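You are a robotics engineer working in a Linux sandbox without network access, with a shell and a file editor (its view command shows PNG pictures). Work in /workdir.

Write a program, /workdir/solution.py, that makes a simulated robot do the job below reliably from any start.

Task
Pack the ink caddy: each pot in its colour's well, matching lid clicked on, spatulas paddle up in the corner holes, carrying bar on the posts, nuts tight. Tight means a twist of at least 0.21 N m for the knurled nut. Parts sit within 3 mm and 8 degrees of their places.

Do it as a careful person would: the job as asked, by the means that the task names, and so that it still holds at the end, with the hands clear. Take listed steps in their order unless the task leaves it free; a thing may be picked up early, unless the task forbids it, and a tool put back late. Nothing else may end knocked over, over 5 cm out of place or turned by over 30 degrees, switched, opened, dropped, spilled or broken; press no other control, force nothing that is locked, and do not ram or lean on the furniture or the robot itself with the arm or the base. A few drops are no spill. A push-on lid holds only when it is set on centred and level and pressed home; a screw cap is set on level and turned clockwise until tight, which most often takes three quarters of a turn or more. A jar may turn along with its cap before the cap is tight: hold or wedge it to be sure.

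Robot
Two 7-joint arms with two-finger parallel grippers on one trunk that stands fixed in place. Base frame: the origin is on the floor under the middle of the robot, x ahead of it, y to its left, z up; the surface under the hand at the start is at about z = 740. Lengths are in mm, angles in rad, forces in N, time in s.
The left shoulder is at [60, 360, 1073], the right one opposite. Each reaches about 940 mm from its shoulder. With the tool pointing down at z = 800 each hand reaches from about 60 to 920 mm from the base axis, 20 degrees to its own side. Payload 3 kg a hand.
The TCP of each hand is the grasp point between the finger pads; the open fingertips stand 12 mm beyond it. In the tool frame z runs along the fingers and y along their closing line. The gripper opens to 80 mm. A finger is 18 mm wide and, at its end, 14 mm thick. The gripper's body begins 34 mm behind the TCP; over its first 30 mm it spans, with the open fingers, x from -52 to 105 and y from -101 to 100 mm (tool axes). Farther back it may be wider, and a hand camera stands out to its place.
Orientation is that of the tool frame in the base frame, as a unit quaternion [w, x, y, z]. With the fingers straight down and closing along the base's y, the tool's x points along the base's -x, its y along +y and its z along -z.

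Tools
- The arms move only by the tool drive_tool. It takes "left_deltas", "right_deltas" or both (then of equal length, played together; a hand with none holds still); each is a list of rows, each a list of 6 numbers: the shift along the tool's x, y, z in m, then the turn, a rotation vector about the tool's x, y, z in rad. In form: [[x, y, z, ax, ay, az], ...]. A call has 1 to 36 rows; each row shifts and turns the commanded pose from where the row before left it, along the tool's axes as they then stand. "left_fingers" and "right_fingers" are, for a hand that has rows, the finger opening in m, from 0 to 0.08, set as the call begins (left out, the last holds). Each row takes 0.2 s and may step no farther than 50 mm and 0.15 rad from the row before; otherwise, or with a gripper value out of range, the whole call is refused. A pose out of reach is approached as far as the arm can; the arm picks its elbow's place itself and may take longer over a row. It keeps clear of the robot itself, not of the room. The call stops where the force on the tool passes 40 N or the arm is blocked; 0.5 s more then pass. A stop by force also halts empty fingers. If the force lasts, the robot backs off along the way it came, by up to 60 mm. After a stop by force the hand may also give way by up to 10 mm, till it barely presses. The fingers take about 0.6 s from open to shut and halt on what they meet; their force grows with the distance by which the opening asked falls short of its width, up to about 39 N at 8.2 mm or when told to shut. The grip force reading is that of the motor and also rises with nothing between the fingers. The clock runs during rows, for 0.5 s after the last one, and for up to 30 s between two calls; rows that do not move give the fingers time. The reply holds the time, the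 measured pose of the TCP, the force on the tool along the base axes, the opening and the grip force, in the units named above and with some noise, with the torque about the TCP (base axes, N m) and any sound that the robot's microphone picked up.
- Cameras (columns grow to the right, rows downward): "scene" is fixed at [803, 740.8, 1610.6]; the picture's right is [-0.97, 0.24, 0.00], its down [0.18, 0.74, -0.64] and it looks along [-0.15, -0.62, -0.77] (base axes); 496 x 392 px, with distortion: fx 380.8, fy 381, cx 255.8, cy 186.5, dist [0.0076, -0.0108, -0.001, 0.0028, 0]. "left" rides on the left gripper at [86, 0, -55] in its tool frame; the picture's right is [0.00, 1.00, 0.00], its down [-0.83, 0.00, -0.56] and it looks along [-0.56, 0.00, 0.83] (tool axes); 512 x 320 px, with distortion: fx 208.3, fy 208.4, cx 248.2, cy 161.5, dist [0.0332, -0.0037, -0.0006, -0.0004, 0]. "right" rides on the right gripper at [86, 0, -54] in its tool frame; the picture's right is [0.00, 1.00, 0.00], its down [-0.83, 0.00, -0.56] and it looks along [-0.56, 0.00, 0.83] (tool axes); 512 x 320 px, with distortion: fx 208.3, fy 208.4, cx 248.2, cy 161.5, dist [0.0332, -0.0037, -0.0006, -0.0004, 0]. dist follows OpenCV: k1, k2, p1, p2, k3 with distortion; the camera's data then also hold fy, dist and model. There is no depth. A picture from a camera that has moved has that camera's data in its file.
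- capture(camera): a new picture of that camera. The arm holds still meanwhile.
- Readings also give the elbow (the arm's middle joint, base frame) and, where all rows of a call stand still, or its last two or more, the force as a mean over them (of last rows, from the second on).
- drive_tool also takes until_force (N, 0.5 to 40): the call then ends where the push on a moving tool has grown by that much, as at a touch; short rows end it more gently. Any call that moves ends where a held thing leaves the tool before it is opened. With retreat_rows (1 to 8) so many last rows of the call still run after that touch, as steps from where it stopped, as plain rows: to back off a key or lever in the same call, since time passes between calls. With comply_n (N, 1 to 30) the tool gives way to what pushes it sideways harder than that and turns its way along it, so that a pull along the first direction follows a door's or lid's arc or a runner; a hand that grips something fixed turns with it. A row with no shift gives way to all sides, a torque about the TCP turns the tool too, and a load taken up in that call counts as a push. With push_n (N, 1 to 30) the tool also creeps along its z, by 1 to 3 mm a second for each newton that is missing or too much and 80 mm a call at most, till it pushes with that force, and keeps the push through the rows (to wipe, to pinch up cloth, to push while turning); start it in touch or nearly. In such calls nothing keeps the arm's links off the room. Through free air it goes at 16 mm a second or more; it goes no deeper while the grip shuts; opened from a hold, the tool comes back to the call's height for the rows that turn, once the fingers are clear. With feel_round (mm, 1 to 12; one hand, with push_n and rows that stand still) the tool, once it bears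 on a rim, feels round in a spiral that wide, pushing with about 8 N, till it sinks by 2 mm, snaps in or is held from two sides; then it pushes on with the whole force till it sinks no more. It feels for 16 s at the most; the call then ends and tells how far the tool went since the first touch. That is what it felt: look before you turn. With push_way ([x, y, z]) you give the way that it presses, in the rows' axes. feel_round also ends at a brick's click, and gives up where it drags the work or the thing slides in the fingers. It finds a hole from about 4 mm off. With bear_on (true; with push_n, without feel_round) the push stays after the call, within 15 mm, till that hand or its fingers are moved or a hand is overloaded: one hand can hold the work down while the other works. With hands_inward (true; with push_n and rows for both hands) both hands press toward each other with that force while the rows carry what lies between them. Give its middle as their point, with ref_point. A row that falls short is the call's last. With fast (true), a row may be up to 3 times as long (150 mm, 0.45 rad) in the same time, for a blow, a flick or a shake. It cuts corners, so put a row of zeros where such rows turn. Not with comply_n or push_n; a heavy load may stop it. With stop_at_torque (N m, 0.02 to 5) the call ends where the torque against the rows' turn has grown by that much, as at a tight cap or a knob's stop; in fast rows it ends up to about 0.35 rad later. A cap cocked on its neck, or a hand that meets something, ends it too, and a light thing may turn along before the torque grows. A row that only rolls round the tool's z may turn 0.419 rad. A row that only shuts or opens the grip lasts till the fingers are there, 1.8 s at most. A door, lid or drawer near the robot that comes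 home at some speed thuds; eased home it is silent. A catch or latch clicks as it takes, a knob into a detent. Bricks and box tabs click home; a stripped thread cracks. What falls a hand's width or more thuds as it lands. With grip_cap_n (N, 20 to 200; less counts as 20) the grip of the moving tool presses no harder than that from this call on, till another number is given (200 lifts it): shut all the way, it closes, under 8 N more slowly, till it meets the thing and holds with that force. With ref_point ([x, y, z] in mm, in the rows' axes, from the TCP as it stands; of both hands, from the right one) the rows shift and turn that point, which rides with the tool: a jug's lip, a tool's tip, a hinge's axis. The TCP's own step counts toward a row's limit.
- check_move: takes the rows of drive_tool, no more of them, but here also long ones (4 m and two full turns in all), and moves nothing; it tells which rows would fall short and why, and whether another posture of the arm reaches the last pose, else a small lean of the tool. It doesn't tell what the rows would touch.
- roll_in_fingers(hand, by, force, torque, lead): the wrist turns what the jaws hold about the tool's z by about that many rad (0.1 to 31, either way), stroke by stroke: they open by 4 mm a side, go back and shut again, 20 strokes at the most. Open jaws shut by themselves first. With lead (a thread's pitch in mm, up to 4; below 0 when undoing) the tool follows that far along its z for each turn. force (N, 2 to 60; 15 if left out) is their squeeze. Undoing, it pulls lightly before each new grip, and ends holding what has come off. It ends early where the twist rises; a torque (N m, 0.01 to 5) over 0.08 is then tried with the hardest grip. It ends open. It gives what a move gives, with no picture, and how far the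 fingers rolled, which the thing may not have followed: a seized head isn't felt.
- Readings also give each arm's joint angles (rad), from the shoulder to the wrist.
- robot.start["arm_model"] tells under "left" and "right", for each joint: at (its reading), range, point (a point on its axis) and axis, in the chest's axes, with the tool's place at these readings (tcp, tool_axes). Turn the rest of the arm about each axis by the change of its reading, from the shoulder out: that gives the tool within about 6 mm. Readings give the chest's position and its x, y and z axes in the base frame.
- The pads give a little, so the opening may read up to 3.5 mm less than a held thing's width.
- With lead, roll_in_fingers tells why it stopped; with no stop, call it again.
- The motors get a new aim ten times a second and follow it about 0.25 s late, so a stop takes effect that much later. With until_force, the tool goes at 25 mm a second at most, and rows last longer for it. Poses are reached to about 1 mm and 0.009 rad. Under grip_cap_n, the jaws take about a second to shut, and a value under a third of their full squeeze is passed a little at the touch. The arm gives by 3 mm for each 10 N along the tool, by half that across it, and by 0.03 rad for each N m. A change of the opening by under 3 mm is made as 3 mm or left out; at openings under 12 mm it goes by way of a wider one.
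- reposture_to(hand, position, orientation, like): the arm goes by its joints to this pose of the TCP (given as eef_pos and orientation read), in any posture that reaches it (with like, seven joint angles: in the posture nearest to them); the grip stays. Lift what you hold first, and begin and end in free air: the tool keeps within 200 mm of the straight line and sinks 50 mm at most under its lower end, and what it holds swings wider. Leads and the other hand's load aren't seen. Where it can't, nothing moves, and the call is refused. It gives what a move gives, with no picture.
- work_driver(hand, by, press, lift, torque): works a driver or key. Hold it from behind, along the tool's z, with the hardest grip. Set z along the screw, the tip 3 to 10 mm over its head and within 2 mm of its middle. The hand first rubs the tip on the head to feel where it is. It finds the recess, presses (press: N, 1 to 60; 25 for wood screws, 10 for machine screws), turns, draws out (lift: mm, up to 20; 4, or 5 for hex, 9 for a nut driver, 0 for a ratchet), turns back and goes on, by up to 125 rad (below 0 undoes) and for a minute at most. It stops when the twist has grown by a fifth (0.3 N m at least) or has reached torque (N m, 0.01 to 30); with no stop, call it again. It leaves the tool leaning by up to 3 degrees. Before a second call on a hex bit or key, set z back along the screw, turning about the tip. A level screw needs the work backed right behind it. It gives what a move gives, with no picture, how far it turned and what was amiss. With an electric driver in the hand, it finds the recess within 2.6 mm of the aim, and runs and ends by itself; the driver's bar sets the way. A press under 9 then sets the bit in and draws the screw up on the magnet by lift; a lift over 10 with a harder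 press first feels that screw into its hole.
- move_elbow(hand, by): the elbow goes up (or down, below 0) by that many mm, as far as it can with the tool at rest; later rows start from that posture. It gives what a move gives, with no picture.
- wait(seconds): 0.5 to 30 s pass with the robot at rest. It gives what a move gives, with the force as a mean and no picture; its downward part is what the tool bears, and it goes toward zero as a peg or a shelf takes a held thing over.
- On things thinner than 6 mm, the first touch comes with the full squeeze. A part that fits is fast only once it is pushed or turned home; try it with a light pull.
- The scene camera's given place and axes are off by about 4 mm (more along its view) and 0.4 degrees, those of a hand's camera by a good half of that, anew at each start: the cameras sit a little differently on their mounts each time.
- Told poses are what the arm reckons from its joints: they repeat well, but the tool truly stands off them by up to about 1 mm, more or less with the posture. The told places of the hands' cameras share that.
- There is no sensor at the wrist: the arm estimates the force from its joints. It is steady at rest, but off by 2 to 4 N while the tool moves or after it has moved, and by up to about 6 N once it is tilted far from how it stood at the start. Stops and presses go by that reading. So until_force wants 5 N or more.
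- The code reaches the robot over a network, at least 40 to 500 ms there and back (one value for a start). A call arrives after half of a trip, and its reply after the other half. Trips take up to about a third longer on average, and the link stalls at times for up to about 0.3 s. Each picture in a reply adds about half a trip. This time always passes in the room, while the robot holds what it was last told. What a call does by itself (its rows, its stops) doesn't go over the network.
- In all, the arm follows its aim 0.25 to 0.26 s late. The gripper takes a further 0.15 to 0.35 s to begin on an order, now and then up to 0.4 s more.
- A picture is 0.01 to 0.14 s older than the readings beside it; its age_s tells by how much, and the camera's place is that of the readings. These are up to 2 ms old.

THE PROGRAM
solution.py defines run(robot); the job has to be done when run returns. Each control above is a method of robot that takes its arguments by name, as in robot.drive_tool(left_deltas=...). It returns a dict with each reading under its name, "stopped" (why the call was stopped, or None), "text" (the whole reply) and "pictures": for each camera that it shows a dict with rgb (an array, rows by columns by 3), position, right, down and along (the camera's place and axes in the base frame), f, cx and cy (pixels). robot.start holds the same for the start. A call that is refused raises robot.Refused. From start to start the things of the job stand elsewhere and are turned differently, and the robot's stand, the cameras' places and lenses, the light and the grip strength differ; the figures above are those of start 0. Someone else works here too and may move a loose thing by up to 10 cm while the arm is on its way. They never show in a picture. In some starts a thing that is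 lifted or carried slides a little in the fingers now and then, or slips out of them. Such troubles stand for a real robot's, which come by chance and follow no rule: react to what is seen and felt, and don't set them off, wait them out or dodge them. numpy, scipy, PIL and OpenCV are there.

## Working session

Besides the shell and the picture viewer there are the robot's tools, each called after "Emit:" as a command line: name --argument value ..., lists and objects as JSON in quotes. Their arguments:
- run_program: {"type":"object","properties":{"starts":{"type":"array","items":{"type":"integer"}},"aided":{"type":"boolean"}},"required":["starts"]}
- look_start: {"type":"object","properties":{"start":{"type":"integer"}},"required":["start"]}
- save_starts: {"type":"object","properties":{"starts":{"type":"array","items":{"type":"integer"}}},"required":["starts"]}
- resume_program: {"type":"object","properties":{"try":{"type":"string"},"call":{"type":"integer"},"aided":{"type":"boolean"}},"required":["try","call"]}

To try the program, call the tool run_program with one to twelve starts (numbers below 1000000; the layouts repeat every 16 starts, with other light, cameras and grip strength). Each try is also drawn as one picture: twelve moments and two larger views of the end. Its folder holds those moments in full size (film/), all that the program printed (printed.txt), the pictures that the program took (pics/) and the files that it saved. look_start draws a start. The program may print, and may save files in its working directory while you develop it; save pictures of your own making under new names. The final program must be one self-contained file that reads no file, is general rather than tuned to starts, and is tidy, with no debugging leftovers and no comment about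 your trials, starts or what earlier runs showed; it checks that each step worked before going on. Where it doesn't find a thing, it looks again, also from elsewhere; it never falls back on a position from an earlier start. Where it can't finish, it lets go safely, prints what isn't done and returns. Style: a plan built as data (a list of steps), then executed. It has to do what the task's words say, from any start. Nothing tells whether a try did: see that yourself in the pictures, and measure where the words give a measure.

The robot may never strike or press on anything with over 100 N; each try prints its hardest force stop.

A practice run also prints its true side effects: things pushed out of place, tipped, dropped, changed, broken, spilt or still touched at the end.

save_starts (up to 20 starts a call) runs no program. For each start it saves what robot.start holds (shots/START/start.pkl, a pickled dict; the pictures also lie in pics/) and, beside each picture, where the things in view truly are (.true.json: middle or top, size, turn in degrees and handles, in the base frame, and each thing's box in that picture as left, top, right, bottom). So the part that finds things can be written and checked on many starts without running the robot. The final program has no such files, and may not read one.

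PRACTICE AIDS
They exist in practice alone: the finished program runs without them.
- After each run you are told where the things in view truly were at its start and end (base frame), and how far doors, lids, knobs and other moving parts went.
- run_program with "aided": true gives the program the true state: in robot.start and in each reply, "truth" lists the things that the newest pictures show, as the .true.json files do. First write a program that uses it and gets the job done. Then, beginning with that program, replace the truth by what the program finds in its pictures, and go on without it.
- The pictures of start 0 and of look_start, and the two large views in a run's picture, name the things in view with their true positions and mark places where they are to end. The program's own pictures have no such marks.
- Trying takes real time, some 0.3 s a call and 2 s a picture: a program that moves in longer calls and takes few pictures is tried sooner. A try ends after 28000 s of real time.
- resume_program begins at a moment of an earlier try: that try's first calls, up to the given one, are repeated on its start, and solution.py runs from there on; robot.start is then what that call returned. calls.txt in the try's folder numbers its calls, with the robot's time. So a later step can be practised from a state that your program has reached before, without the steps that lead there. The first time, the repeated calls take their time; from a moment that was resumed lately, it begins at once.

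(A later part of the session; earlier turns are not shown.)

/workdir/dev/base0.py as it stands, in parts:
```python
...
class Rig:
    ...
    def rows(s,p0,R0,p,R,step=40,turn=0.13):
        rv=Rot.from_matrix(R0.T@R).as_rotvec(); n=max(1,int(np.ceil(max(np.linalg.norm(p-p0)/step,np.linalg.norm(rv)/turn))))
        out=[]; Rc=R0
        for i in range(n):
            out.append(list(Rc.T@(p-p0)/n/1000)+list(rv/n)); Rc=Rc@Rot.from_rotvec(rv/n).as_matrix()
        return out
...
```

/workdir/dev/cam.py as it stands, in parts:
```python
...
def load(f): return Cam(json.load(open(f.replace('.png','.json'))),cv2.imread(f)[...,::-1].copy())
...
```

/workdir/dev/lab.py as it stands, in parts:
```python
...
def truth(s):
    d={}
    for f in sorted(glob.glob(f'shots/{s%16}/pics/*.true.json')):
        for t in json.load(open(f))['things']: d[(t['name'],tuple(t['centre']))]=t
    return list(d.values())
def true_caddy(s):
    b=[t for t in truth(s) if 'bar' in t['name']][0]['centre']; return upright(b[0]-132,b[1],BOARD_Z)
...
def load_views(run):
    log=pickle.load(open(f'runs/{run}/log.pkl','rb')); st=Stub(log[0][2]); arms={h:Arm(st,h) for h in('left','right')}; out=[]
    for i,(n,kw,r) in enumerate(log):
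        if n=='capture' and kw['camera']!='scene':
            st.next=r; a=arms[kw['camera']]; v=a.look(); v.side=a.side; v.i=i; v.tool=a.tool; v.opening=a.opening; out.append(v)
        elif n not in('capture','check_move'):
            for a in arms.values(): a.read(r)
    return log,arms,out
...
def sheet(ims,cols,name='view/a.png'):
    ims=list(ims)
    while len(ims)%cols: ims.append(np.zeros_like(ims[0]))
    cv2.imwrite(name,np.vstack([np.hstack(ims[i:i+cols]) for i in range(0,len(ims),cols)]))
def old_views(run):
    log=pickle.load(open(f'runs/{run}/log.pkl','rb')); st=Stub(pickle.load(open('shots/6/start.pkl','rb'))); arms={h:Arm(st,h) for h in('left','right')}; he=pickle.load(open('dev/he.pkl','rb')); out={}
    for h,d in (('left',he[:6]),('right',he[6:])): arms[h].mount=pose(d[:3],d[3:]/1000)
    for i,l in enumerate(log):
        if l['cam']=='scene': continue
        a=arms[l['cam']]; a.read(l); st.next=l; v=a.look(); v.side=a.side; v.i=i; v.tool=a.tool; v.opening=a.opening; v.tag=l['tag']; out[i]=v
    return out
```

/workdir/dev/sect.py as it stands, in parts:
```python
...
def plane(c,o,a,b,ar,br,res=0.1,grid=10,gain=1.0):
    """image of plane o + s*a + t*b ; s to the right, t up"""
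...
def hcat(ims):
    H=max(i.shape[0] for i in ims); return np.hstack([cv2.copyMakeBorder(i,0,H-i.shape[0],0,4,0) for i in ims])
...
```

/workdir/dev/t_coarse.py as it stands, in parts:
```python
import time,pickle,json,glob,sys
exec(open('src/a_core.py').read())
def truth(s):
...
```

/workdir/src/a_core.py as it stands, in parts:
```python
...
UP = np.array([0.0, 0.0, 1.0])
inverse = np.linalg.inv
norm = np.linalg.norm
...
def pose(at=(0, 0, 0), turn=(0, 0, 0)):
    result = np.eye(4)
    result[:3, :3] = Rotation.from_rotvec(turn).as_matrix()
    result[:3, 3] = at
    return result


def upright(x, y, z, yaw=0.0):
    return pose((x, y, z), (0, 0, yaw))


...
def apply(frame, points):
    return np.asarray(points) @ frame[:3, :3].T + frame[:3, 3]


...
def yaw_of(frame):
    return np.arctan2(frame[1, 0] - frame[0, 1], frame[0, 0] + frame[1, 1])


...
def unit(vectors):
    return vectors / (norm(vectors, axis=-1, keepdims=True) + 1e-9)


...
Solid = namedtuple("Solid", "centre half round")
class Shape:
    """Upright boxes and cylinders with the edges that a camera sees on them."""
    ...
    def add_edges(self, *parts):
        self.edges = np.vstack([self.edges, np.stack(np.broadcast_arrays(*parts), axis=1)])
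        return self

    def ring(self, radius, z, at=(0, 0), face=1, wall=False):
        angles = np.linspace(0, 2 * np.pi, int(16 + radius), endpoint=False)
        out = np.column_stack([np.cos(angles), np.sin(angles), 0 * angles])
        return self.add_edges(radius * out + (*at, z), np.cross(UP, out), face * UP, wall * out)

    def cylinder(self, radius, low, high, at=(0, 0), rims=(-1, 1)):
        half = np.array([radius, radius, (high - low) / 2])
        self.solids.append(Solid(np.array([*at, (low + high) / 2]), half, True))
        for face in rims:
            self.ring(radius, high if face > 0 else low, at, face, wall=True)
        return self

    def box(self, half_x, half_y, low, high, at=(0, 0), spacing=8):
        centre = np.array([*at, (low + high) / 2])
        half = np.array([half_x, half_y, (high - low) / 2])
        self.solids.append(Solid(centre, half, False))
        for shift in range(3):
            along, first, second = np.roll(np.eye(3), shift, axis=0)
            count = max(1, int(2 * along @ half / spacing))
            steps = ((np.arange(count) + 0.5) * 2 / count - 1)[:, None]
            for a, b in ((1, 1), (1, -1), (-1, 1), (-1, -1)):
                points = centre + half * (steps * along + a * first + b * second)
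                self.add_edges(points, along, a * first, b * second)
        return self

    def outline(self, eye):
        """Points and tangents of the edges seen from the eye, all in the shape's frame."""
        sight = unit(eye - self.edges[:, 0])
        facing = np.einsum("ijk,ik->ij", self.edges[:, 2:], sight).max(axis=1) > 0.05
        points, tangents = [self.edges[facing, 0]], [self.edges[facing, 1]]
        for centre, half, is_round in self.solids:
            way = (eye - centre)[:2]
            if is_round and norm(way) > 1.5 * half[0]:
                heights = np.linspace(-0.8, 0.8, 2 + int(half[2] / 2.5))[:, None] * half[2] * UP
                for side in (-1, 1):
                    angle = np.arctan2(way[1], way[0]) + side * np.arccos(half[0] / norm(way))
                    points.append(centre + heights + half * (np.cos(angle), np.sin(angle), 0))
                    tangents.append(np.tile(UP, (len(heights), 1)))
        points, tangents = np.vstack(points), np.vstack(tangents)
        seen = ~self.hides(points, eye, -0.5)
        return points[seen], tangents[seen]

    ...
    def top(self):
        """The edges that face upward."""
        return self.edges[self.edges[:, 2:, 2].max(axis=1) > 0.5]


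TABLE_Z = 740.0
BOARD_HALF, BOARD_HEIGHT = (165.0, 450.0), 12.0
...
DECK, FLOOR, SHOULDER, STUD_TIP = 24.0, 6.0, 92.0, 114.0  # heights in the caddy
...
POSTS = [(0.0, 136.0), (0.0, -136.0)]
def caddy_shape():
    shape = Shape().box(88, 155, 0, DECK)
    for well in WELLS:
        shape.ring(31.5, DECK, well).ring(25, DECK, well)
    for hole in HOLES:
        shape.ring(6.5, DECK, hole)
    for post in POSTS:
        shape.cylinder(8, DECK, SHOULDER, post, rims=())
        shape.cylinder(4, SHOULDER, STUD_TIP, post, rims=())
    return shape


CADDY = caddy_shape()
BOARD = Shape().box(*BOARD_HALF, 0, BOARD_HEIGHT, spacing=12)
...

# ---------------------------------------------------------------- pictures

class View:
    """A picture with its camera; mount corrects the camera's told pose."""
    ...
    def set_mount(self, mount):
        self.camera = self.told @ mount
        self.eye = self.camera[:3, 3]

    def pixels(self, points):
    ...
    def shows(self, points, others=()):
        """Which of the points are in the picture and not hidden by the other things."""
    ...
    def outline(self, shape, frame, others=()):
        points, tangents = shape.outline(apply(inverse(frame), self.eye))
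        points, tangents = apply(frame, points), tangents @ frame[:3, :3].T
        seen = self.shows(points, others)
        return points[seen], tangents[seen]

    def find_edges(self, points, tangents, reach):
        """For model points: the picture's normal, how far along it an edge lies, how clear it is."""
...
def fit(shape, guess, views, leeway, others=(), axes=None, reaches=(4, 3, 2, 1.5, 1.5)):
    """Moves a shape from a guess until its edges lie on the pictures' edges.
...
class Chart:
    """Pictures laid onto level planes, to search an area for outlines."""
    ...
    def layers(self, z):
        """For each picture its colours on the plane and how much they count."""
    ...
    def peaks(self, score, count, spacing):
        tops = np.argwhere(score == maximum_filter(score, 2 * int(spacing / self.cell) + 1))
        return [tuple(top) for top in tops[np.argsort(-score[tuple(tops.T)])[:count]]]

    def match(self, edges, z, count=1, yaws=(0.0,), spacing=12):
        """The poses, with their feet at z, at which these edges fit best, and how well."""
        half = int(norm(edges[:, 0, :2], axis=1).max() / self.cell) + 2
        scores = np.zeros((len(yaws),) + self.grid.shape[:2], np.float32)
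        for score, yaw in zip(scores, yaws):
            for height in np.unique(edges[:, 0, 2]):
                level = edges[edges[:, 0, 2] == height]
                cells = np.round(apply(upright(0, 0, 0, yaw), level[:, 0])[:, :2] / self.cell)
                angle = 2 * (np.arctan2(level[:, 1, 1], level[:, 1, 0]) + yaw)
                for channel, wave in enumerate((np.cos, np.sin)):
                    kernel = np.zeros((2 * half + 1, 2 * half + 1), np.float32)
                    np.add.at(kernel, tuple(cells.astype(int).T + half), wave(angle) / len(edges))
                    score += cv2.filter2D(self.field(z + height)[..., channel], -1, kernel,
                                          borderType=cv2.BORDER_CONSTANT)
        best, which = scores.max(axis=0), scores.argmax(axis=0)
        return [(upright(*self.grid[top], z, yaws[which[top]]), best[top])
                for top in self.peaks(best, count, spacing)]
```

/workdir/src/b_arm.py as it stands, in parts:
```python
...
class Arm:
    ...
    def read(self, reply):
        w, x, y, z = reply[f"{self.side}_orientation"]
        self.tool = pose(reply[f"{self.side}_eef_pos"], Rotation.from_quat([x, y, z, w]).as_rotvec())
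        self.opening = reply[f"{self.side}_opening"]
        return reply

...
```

View /workdir/view/a.png

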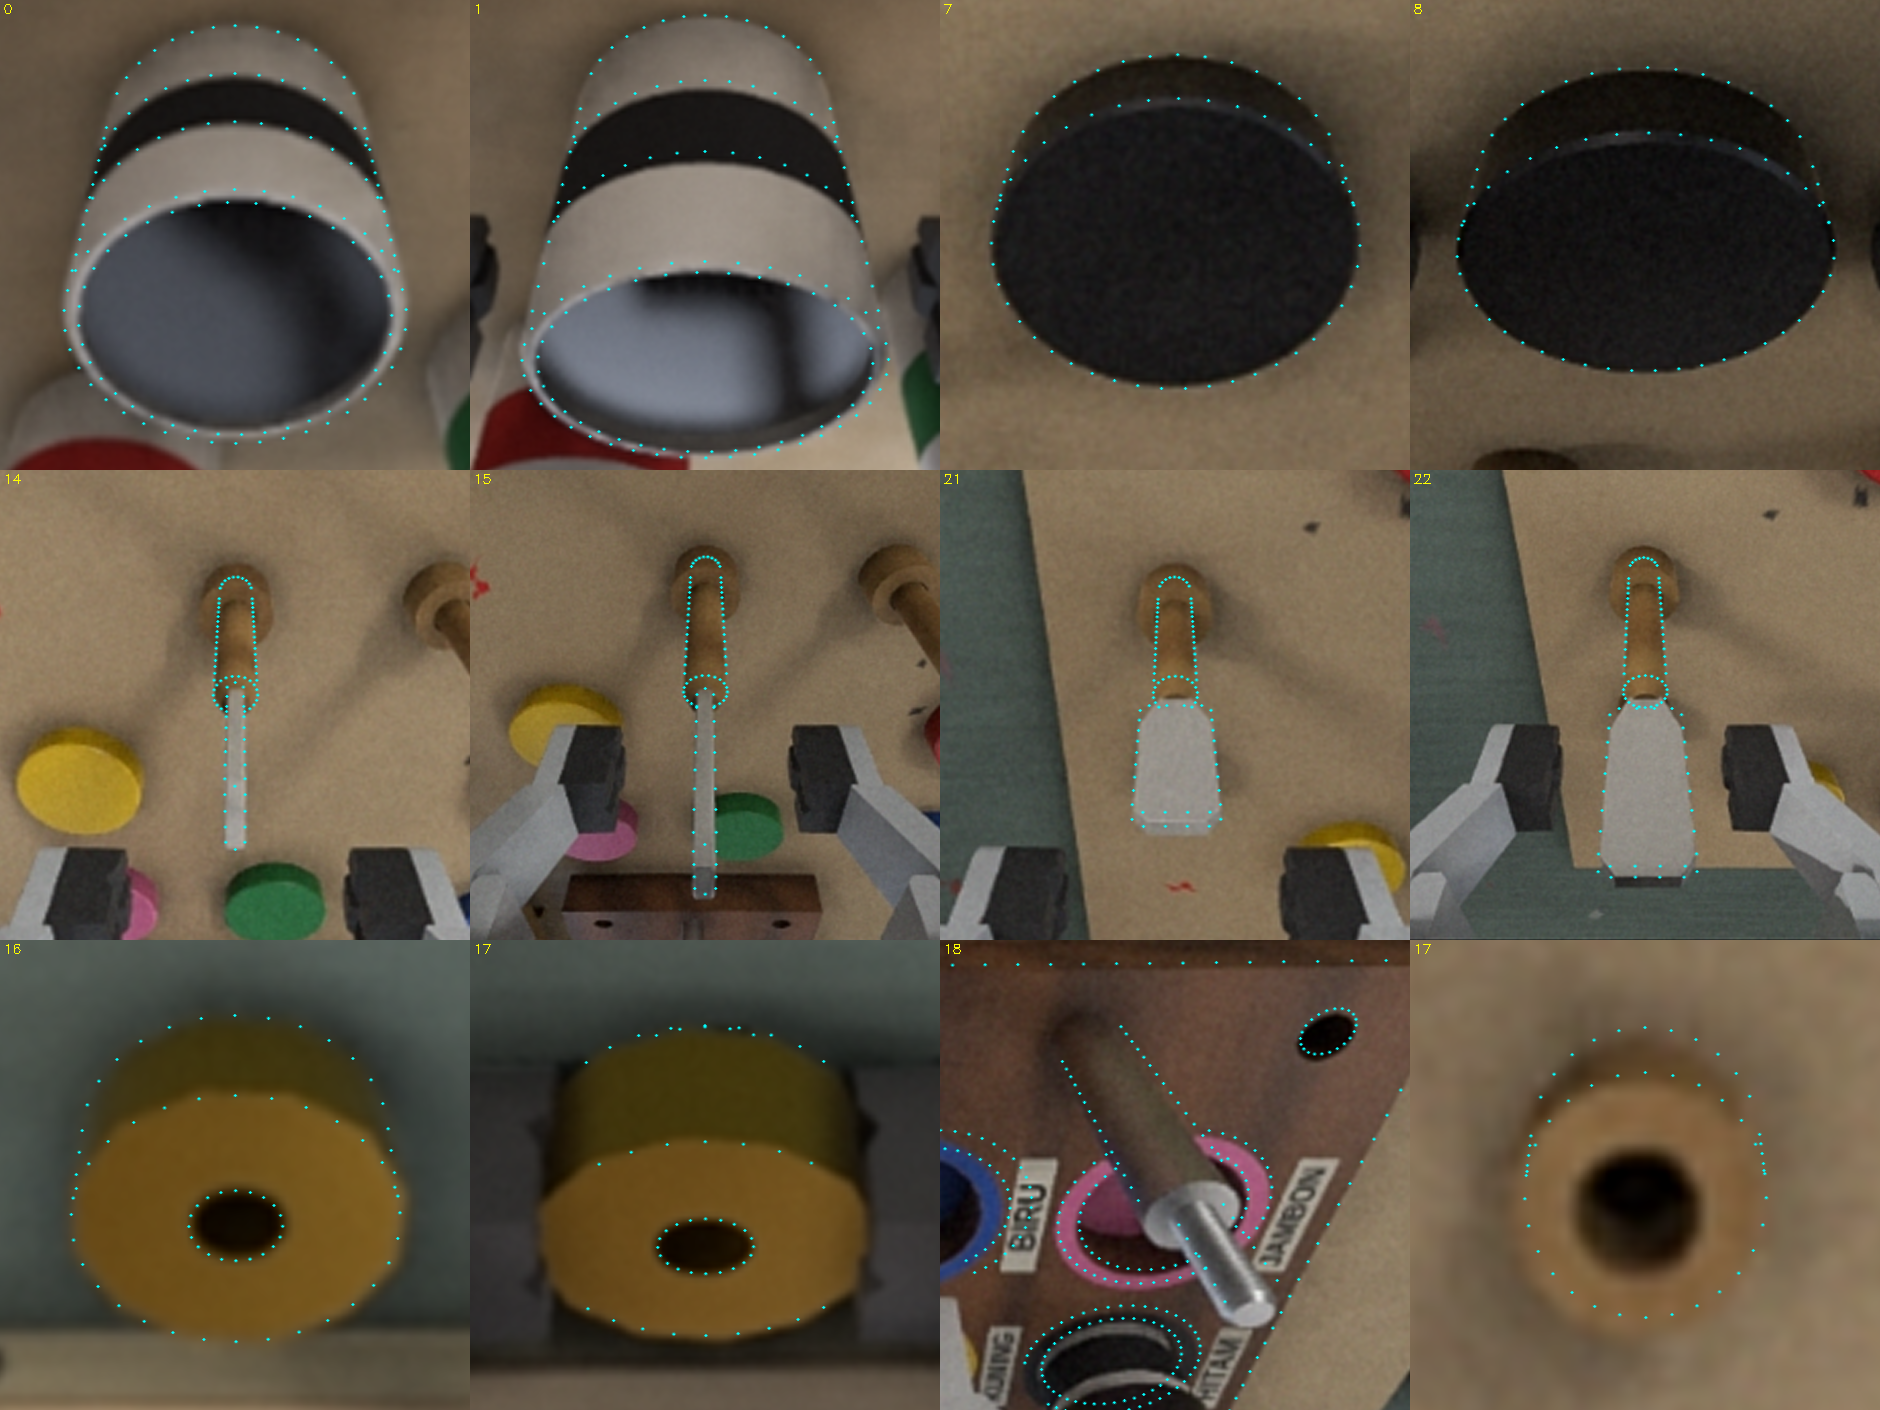

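```bash
cd /workdir && cat > dev/t_dims2.py <<'E'
exec(open('dev/lab.py').read())
sys.path.insert(0,'dev')
A=old_views('005_start6')
mounts=pickle.load(open('dev/mounts.pkl','rb')); inst={'pot':[],'lid':[],'spat':[]}
for s in (6,9,10,14):
    log,arms,views=load_views(f'008_start{s}')
    for v,(i,h,m) in zip(views,mounts[s]): v.set_mount(m)
    for t in truth(s):
        k='pot' if 'ink pot' in t['name'] else 'lid' if 'lid' in t['name'] else 'spat' if 'spat' in t['name'] else None
        if k:
            g=upright(*t['centre'][:2],752)
            for v in views:
                if norm(v.eye-g[:3,3])<270 and v.shows(apply(g,np.array([[0,0,0],[0,0,50.]]))).all(): inst[k].append((g,v))
for t in truth(6):
    g=upright(*t['centre'][:2],752)
    for i in (0,1,3) if 'ink pot' in t['name'] else (7,8,10) if 'lid' in t['name'] else ():
        v=A[i]
        if i in(3,10) and 'black' in t['name']: continue
        if norm(v.eye-g[:3,3])<270 and v.shows(apply(g,np.array([[0,0,0],[0,0,50. if i<5 else 10]]))).all(): inst['pot' if i<5 else 'lid']+=[(g,v)]*2
print({k:len(v) for k,v in inst.items()})
def regress(kind,build,rings):
    rings=np.array(rings,float)
    for it in range(4):
        sh=build(rings); rows=[[] for _ in rings]
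        for g,v in inst[kind]:
            f=fit(sh,g,[v],(3,3,.3,0,0,0)).pose; P,T=v.outline(sh,f)
            if len(P)<20: continue
            n,o,c=v.find_edges(P,T,2.5 if it<2 else 1.5); L=apply(inverse(f),P); r=norm(L[:,:2],axis=1); out=unit(L*(1,1,0))
            dr=((v.pixels(P+.1*out)-v.pixels(P))*n).sum(1)/.1; dz=((v.pixels(P+.1*UP)-v.pixels(P))*n).sum(1)/.1
            for k,(R,Z) in enumerate(rings):
                m=(abs(r-R)<.01)&(abs(L[:,2]-Z)<.01)&(abs(T[:,2])<.1); rows[k].append(np.c_[dr[m],dz[m],o[m],c[m]])
        for k in range(len(rings)):
            M=np.vstack(rows[k]); x=np.zeros(2)
            for _ in range(8):
                w=M[:,3]/(1+((M[:,2]-M[:,:2]@x)/.7)**2)**2; x=np.linalg.solve(M[:,:2].T*w@M[:,:2]+np.eye(2),M[:,:2].T*w@M[:,2])
            rings[k]+=x
        print(kind,rings.ravel())
def pot(r):
    s=Shape().cylinder(24,0,49,rims=())
    s.ring(*r[0],face=-1,wall=True).ring(*r[1],face=0,wall=True).ring(*r[2],face=0,wall=True).ring(*r[3],wall=True).ring(*r[4]); return s
regress('pot',pot,[(24,0),(24,20),(24,35),(23.7,50),(22,50)])
regress('lid',lambda r:Shape().cylinder(26.8,0,12.5,rims=()).ring(*r[0],face=-1,wall=True).ring(*r[1],wall=True),[(27,0),(27,13)])
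from sect import plane,hcat
class W:
    def __init__(s,v): s.rgb=v.rgb.astype(np.uint8); s.project=v.pixels; s.p=v.eye
ims=[]
for i,xy,a in ((21,(565.8,-389),(0,1,0)),(22,(565.8,-389),(0,1,0)),(15,(642.3,-389.5),(1,0,0))):
    ims.append(plane(W(A[i]),[*xy,752],a,[0,0,1],(-16,16),(-12,128),res=0.14,grid=5,gain=1.3))
for i in (24,25,17,18):
    t=A[i].tool; ims.append(plane(W(A[i]),apply(t,(0,0,96)),t[:3,1],-t[:3,2],(-16,16),(-12,128),res=0.14,grid=5,gain=1.3))
cv2.imwrite('view/a.png',hcat(ims))
E
python3 dev/t_dims2.py
```

```text
{'pot': 12, 'lid': 16, 'spat': 0}
pot [24.02  0.69 24.1  20.18 24.3  35.24 23.58 50.01 22.   50.07]
pot [24.12  1.02 24.17 20.33 24.38 35.37 23.51 50.04 22.02 50.08]
pot [24.18  1.17 24.22 20.43 24.41 35.45 23.51 50.1  22.02 50.1 ]
pot [24.21  1.28 24.24 20.5  24.43 35.5  23.51 50.14 22.03 50.12]
lid [26.77 -0.09 26.97 12.89]
lid [26.76  0.13 26.97 12.85]
lid [26.84  0.47 26.98 12.82]
lid [26.92  0.69 26.98 12.8 ]
```

View /workdir/view/a.png

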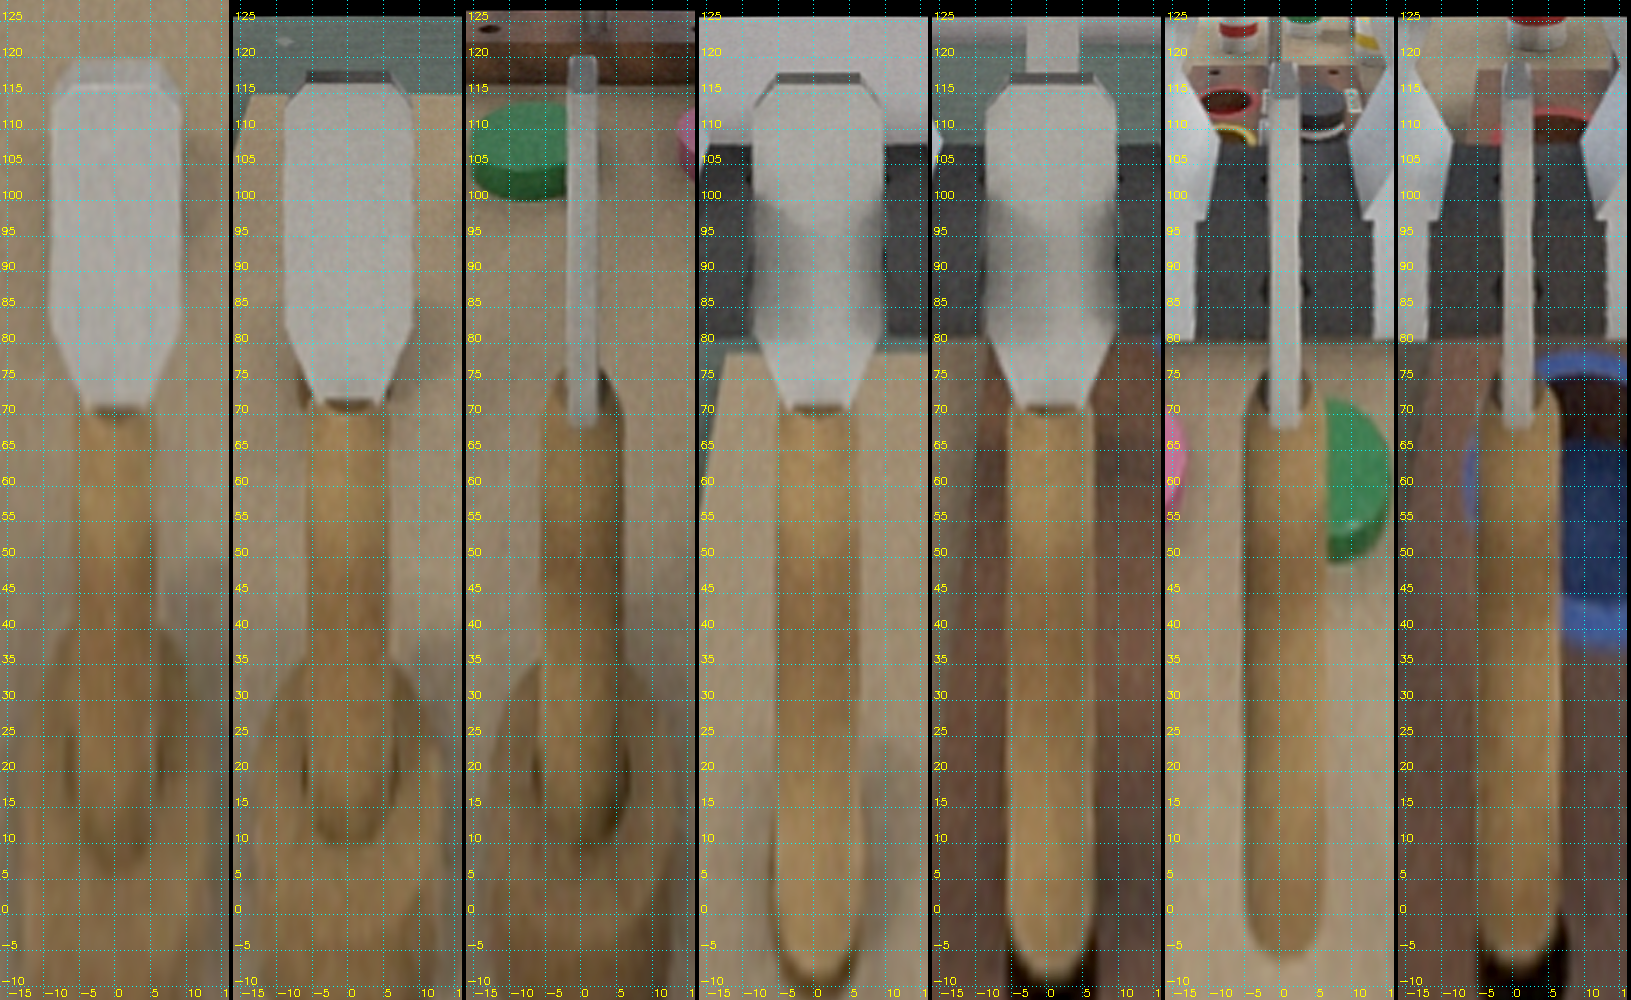

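```bash
cd /workdir && python3 - <<'E'
import re
s=open('src/a_core.py').read()
old=s[s.index('    def box(self'):s.index('    def outline(self, eye)')]
new='''    def prism(self, profile, half_x, spacing=8):
        """A convex profile, anticlockwise in y and z, drawn out along x."""
        across = np.array([1.0, 0, 0])
        corners = np.insert(np.array(profile, float), 0, 0, axis=1)
        sides = np.roll(corners, -1, axis=0) - corners
        normals = unit(np.cross(sides, across))

        def line(start, way, *faces):
            count = max(2, int(norm(way) / spacing))
            self.add_edges(start + (np.arange(count)[:, None] + 0.5) / count * way, unit(way), *faces)

        for corner, side, normal, before in zip(corners, sides, normals, np.roll(normals, 1, axis=0)):
            line(corner - half_x * across, 2 * half_x * across, normal, before)
            for face in (across, -across):
                line(corner + half_x * face, side, normal, face)
        return self

    def block(self, half_x, half_y, low, high, at=(0, 0)):
        half = np.array([half_x, half_y, (high - low) / 2])
        self.solids.append(Solid(np.array([*at, (low + high) / 2]), half, False))
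        return self

    def box(self, half_x, half_y, height):
        profile = [(-half_y, 0), (half_y, 0), (half_y, height), (-half_y, height)]
        return self.block(half_x, half_y, 0, height).prism(profile, half_x)

'''
s=s.replace(old,new)
old=s[s.index('CADDY = caddy_shape()'):s.index('\n\n# ---------------------------------------------------------------- pictures')]
new='''def spatula_shape():
    profile = [(4.5, 70), (9, 82), (9, 112), (6, 116), (-6, 116), (-9, 112), (-9, 82), (-4.5, 70)]
    return Shape().cylinder(5.5, 0, 70).block(2, 9, 82, 112).prism(profile, 2, spacing=3)


CADDY = caddy_shape()
BOARD = Shape().box(*BOARD_HALF, BOARD_HEIGHT)
POT = (Shape().cylinder(24, 1, 49.4, rims=(-1,)).ring(23.5, 50, wall=True).ring(22, 50)
       .ring(24.2, 20.3, face=0, wall=True).ring(24.2, 35.3, face=0, wall=True))
LID = Shape().cylinder(27, 0.5, 12.8)
NUT = Shape().cylinder(14.8, 4, 16).cylinder(10, 0, 4, rims=(-1,)).ring(4.1, 16).ring(4.1, 0, face=-1)
STAND = Shape().cylinder(12.5, 0, 18)
SPATULA = spatula_shape()
STOOD_SPATULA = spatula_shape().cylinder(12.5, 0, 18)
BAR = Shape().box(12, 152, 11).ring(5, 11, POSTS[0]).ring(5, 11, POSTS[1])
'''
s=s.replace(old,new).replace("Shape().box(88, 155, 0, DECK)","Shape().box(88, 155, DECK)")
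open('src/a_core.py','w').write(s)
E
cat >> dev/lab.py <<'E'
def survey_views(s):
    log,arms,views=load_views(f'008_start{s}')
    for v,(i,h,m) in zip(views,pickle.load(open('dev/mounts.pkl','rb'))[s]): v.set_mount(m)
    return views
E
cat > dev/t_det.py <<'E'
exec(open('dev/lab.py').read())
class O:
    def __init__(s,sh,p): s.shape,s.pose,s.halo=sh,p,1.0
def near(views,at,n=4):
    vs=[v for v in views if v.shows(at[None]+[[0,0,0],[0,0,30]]).all()]
    return sorted(vs,key=lambda v:norm(v.eye-at))[:n]
STEM=Shape().ring(12.5,18).ring(5.5,40).ring(5.5,60)
for s in (6,9,10,14):
    views=survey_views(s); c=true_caddy(s); t0=time.time(); ch=Chart(views,c[:2,3]-(40,0),(300,520)); tr=truth(s)
    g=ch.match(BOARD.top(),TABLE_Z)[0]; b=fit(BOARD,g[0],views,(5,5,0,0,0,.02),reaches=(6,4,2,2)); print(s,'board',g[1],b.pose[:2,3]-c[:2,3],yaw_of(b.pose),b.support)
    for name,sh,edges,zs,n,yaws in (('ink pot',POT,POT.top(),(752,),9,[0]),('lid',LID,LID.top(),(752,),12,[0]),('nut',NUT,NUT.top(),(752,740),5,[0]),('spat',STOOD_SPATULA,STEM.top(),(752,),9,np.arange(4)*np.pi/4),('bar',BAR,BAR.top(),(760,),3,[0])):
        out=[]
        for z in zs:
            for g,sc in ch.match(edges,z,n):
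                f=max((fit(sh,g@upright(0,0,0,y),near(views,g[:3,3]),(3,3,.5,0,0,.2*(name=='spat')+.03*(name=='bar')),[O(CADDY,c)]) for y in yaws),key=lambda f:f.support)
                d=min([norm(f.pose[:2,3]-t['centre'][:2]) for t in tr if name in t['name']]+[99])
                out.append(f"{sc:.2f}/{f.support:.2f}"+(f"*{d:.1f}" if d<8 else f"({f.pose[0,3]-c[0,3]:.0f},{f.pose[1,3]-c[1,3]:.0f})"))
        print('  ',name,' '.join(out))
    print(time.time()-t0)
E
python3 dev/t_det.py
```

```text
6 board 0.7604611 [-10.22   0.92] 0.0016828596823389825 0.5420760023879998
   ink pot 0.83/0.60*0.9 0.76/0.57*0.7 0.76/0.58*0.5 0.75/0.64*0.9 0.73/0.66*0.8 0.66/0.55*0.9 0.41/0.24(-59,-316) 0.39/0.22(42,1) 0.38/0.17(-128,-324)
   lid 0.85/0.75*1.1 0.83/0.62*1.3 0.83/0.71*1.2 0.83/0.63(60,-224) 0.77/0.00(44,0) 0.76/0.69*0.9 0.75/0.66*0.8 0.75/0.00(46,-78) 0.73/0.00(-37,-73) 0.70/0.00(-36,80) 0.69/0.00(47,78) 0.65/0.00(-34,5)
   nut 0.44/0.26(134,138) 0.40/0.25(134,-138) 0.40/0.23(-12,394) 0.36/0.33(-8,-399) 0.31/0.00(-30,-68) 0.91/0.69(-204,45) 0.87/0.72(-216,-43) 0.45/0.29(-8,-399) 0.34/0.16(-9,396) 0.32/0.25(-82,-396)
   spat 0.32/0.18(-19,388) 0.24/0.19(-218,-44) 0.22/0.49*1.4 0.22/0.40*2.7 0.22/0.44*0.6 0.19/0.10(-31,-64) 0.18/0.17(-75,59) 0.18/0.08(-211,45) 0.18/0.08(52,0)
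   bar 0.84/0.62*1.1 0.40/0.38(131,-103) 0.35/0.33(134,-153)
6.382608652114868
9 board 0.7187848 [-9.51  1.57] -0.0011167956538688985 0.5397267674260159
   ink pot 0.86/0.66*0.7 0.80/0.65*0.8 0.76/0.63*0.5 0.75/0.69*0.9 0.74/0.69*0.6 0.73/0.59*0.7 0.45/0.15(112,-328) 0.39/0.20(-35,-314) 0.38/0.19(43,1)
   lid 0.87/0.74*1.0 0.87/0.75*1.3 0.85/0.70*1.4 0.83/0.70(75,-223) 0.82/0.78*1.4 0.77/0.00(44,0) 0.75/0.00(-36,-73) 0.74/0.00(48,-73) 0.73/0.71*1.2 0.71/0.00(-37,80) 0.69/0.00(44,78) 0.65/0.00(-32,5)
   nut 0.42/0.24(134,-137) 0.41/0.24(135,139) 0.35/0.34(-12,-397) 0.33/0.30(-12,396) 0.31/0.00(-31,-67) 0.88/0.71(-236,-159) 0.44/0.27(-9,-400) 0.35/0.24(-88,-399) 0.32/0.20(-12,397) 0.32/0.23(-189,-40)
   spat 0.27/0.21(-18,386) 0.23/0.31*1.4 0.22/0.51*1.6 0.21/0.09(-32,-64) 0.18/0.08(-130,-436) 0.18/0.52*0.7 0.17/0.13(-75,66) 0.17/0.06(50,-62) 0.17/0.07(40,72)
   bar 0.88/0.74*1.4 0.33/0.00(-78,6) 0.32/0.11(-78,46)
6.186666965484619
10 board 0.7006234 [-10.28  -1.94] -0.00012778033797754317 0.5319643743929154
   ink pot 0.84/0.72*0.0 0.81/0.74*0.3 0.80/0.70*0.5 0.78/0.66*0.5 0.77/0.63*0.7 0.77/0.75*0.2 0.39/0.17(58,-324) 0.36/0.20(-35,-319) 0.36/0.16(-114,-318)
   lid 0.88/0.72*2.2 0.88/0.64*2.2 0.85/0.67*2.2 0.83/0.65(84,-231) 0.82/0.70*2.2 0.77/0.73*2.2 0.75/0.00(48,2) 0.74/0.00(-36,-74) 0.72/0.00(-34,77) 0.72/0.00(48,-74) 0.66/0.00(47,78) 0.65/0.00(-36,2)
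   nut 0.85/0.56(-128,-124) 0.48/0.32(-8,-402) 0.43/0.27(-82,-402) 0.43/0.30(134,137) 0.42/0.34(-238,-122) 0.87/0.62(-238,-123) 0.50/0.28(-9,-402) 0.48/0.23(-129,-124) 0.41/0.21(-87,-403) 0.35/0.25(-86,396)
   spat 0.32/0.30*7.1 0.27/0.12(-130,-123) 0.25/0.55*0.3 0.22/0.10(-240,-116) 0.21/0.56*0.5 0.21/0.47*1.9 0.19/0.08(41,-7) 0.17/0.09(-126,-438) 0.17/0.12(-36,-72)
   bar 0.81/0.74*0.7 0.34/0.34(108,-2) 0.32/0.00(-78,5)
6.49799656867981
14 board 0.69027734 [-9.22  1.79] 0.0003945826398802081 0.5475778267796364
   ink pot 0.84/0.59*0.7 0.78/0.66*1.0 0.78/0.67*0.5 0.76/0.63*0.8 0.75/0.49*0.4 0.73/0.50*0.4 0.41/0.16(63,-334) 0.40/0.17(-182,-259) 0.38/0.18(-34,-316)
   lid 0.85/0.65*2.2 0.84/0.65*2.1 0.84/0.68*1.9 0.79/0.67*1.8 0.79/0.68(60,-223) 0.75/0.68*2.0 0.71/0.00(-36,-73) 0.71/0.00(48,5) 0.69/0.00(48,-74) 0.67/0.00(-36,80) 0.62/0.00(-32,4) 0.62/0.00(48,80)
   nut 0.43/0.28(-82,-399) 0.42/0.30(-9,-399) 0.40/0.30(-186,25) 0.33/0.27(-12,395) 0.32/0.24(135,-135) 0.85/0.50(-193,28) 0.60/0.37(-188,-114) 0.41/0.17(-87,-399) 0.38/0.25(-10,-399) 0.33/0.21(-10,397)
   spat 0.30/0.48*2.3 0.23/0.41*0.9 0.21/0.42*2.5 0.20/0.49*0.6 0.19/0.10(-30,-64) 0.19/0.12(-198,28) 0.18/0.08(-122,-435) 0.18/0.10(37,-1) 0.17/0.09(40,-78)
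   bar 0.80/0.74*1.4 0.33/0.36(109,2) 0.32/0.33(109,-14)
6.340628623962402
```

```bash
cd /workdir && python3 - <<'E'
s=open('src/a_core.py').read()
s=s.replace('''    def match(self, edges''','''    def ochre_spots(self, z, radius, count):
        """Places at this height that look more ochre than their surroundings."""
        total, weight = 0, 0.02
        for colours, counts in self.layers(z):
            tone = np.log(colours + 10)
            total = total + counts * (tone[..., :2].mean(axis=2) - tone[..., 2]).clip(0.2, 1.0)
            weight = weight + counts
        fine, wide = (cv2.GaussianBlur(total / weight, (0, 0), size * radius / self.cell)
                      for size in (0.4, 1.2))
        self.last = fine - wide
        return [(np.append(self.grid[top], z), self.last[top]) for top in self.peaks(fine - wide, count, 15)]

    def match(self, edges''')
open('src/a_core.py','w').write(s)
E
cat > dev/t_och.py <<'E'
exec(open('dev/lab.py').read())
ims=[]
for s in (6,9,10,14):
    views=survey_views(s); c=true_caddy(s); t0=time.time(); ch=Chart(views,c[:2,3]-(40,0),(300,520)); tr=truth(s)
    for z,r in ((805,6),(756,14)):
        sp=ch.ochre_spots(z,r,14); ims.append(np.clip(ch.last[::-1,::-1]*700+60,0,255).astype(np.uint8))
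        print(s,z,' '.join(f"{v:.2f}({p[0]-c[0,3]:.0f},{p[1]-c[1,3]:.0f})" for p,v in sp))
sheet([cv2.resize(i,None,fx=.7,fy=.7,interpolation=cv2.INTER_AREA) for i in ims],4)
E
python3 dev/t_och.py
```

```text
6 805 0.20(-104,221) 0.18(-222,42) 0.18(-230,-40) 0.17(-128,234) 0.16(-128,210) 0.13(-102,176) 0.13(58,257) 0.13(-100,262) 0.13(38,-336) 0.12(-264,473) 0.12(59,-306) 0.11(30,264) 0.11(-110,-344) 0.10(-152,200)
6 756 0.42(-204,46) 0.42(-216,-43) 0.25(74,-295) 0.24(44,-302) 0.24(-130,230) 0.17(-8,398) 0.16(-90,-398) 0.16(-90,395) 0.16(38,20) 0.15(52,-20) 0.15(-7,-400) 0.15(-154,-289) 0.14(142,-145) 0.11(50,100)
9 805 0.20(-118,204) 0.15(-244,-130) 0.15(60,234) 0.14(113,-307) 0.14(-199,-30) 0.13(30,232) 0.13(-110,251) 0.12(-109,168) 0.12(42,-520) 0.12(92,-340) 0.11(-118,-294) 0.11(132,-330) 0.10(-85,390) 0.10(-88,-394)
9 756 0.45(-188,-40) 0.42(-235,-157) 0.25(-142,218) 0.25(146,-318) 0.18(-86,395) 0.18(-166,-244) 0.16(-7,398) 0.16(-8,-400) 0.16(-90,-398) 0.15(44,-20) 0.15(142,-145) 0.15(58,20) 0.12(53,234) 0.11(-170,262)
10 805 0.19(-130,155) 0.17(-248,-108) 0.15(-86,-403) 0.14(-148,180) 0.13(88,266) 0.13(42,-342) 0.12(-102,-340) 0.12(-290,468) 0.12(-196,-139) 0.12(58,-307) 0.11(-208,-108) 0.11(-308,496) 0.11(-118,128) 0.11(126,236)
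10 756 0.45(-236,-122) 0.37(-127,-122) 0.23(54,-295) 0.19(-156,166) 0.17(-12,-403) 0.17(-86,398) 0.16(-91,-402) 0.15(142,-145) 0.15(34,-6) 0.15(-142,-283) 0.14(116,252) 0.13(-6,401) 0.12(-160,221) 0.12(-116,-314)
14 805 0.19(-134,158) 0.18(-152,140) 0.17(-208,-108) 0.15(-85,-400) 0.14(-208,23) 0.14(47,-349) 0.13(62,-314) 0.13(-122,120) 0.13(44,226) 0.13(-84,390) 0.11(-176,-90) 0.10(-49,-500) 0.10(12,-12) 0.10(32,186)
14 756 0.45(-184,-114) 0.44(-193,29) 0.25(53,-307) 0.18(-169,158) 0.18(-146,167) 0.17(-10,-398) 0.17(-85,400) 0.17(-169,-270) 0.16(-88,-398) 0.15(-4,401) 0.15(40,12) 0.15(35,-10) 0.14(62,2) 0.12(142,-144)
```

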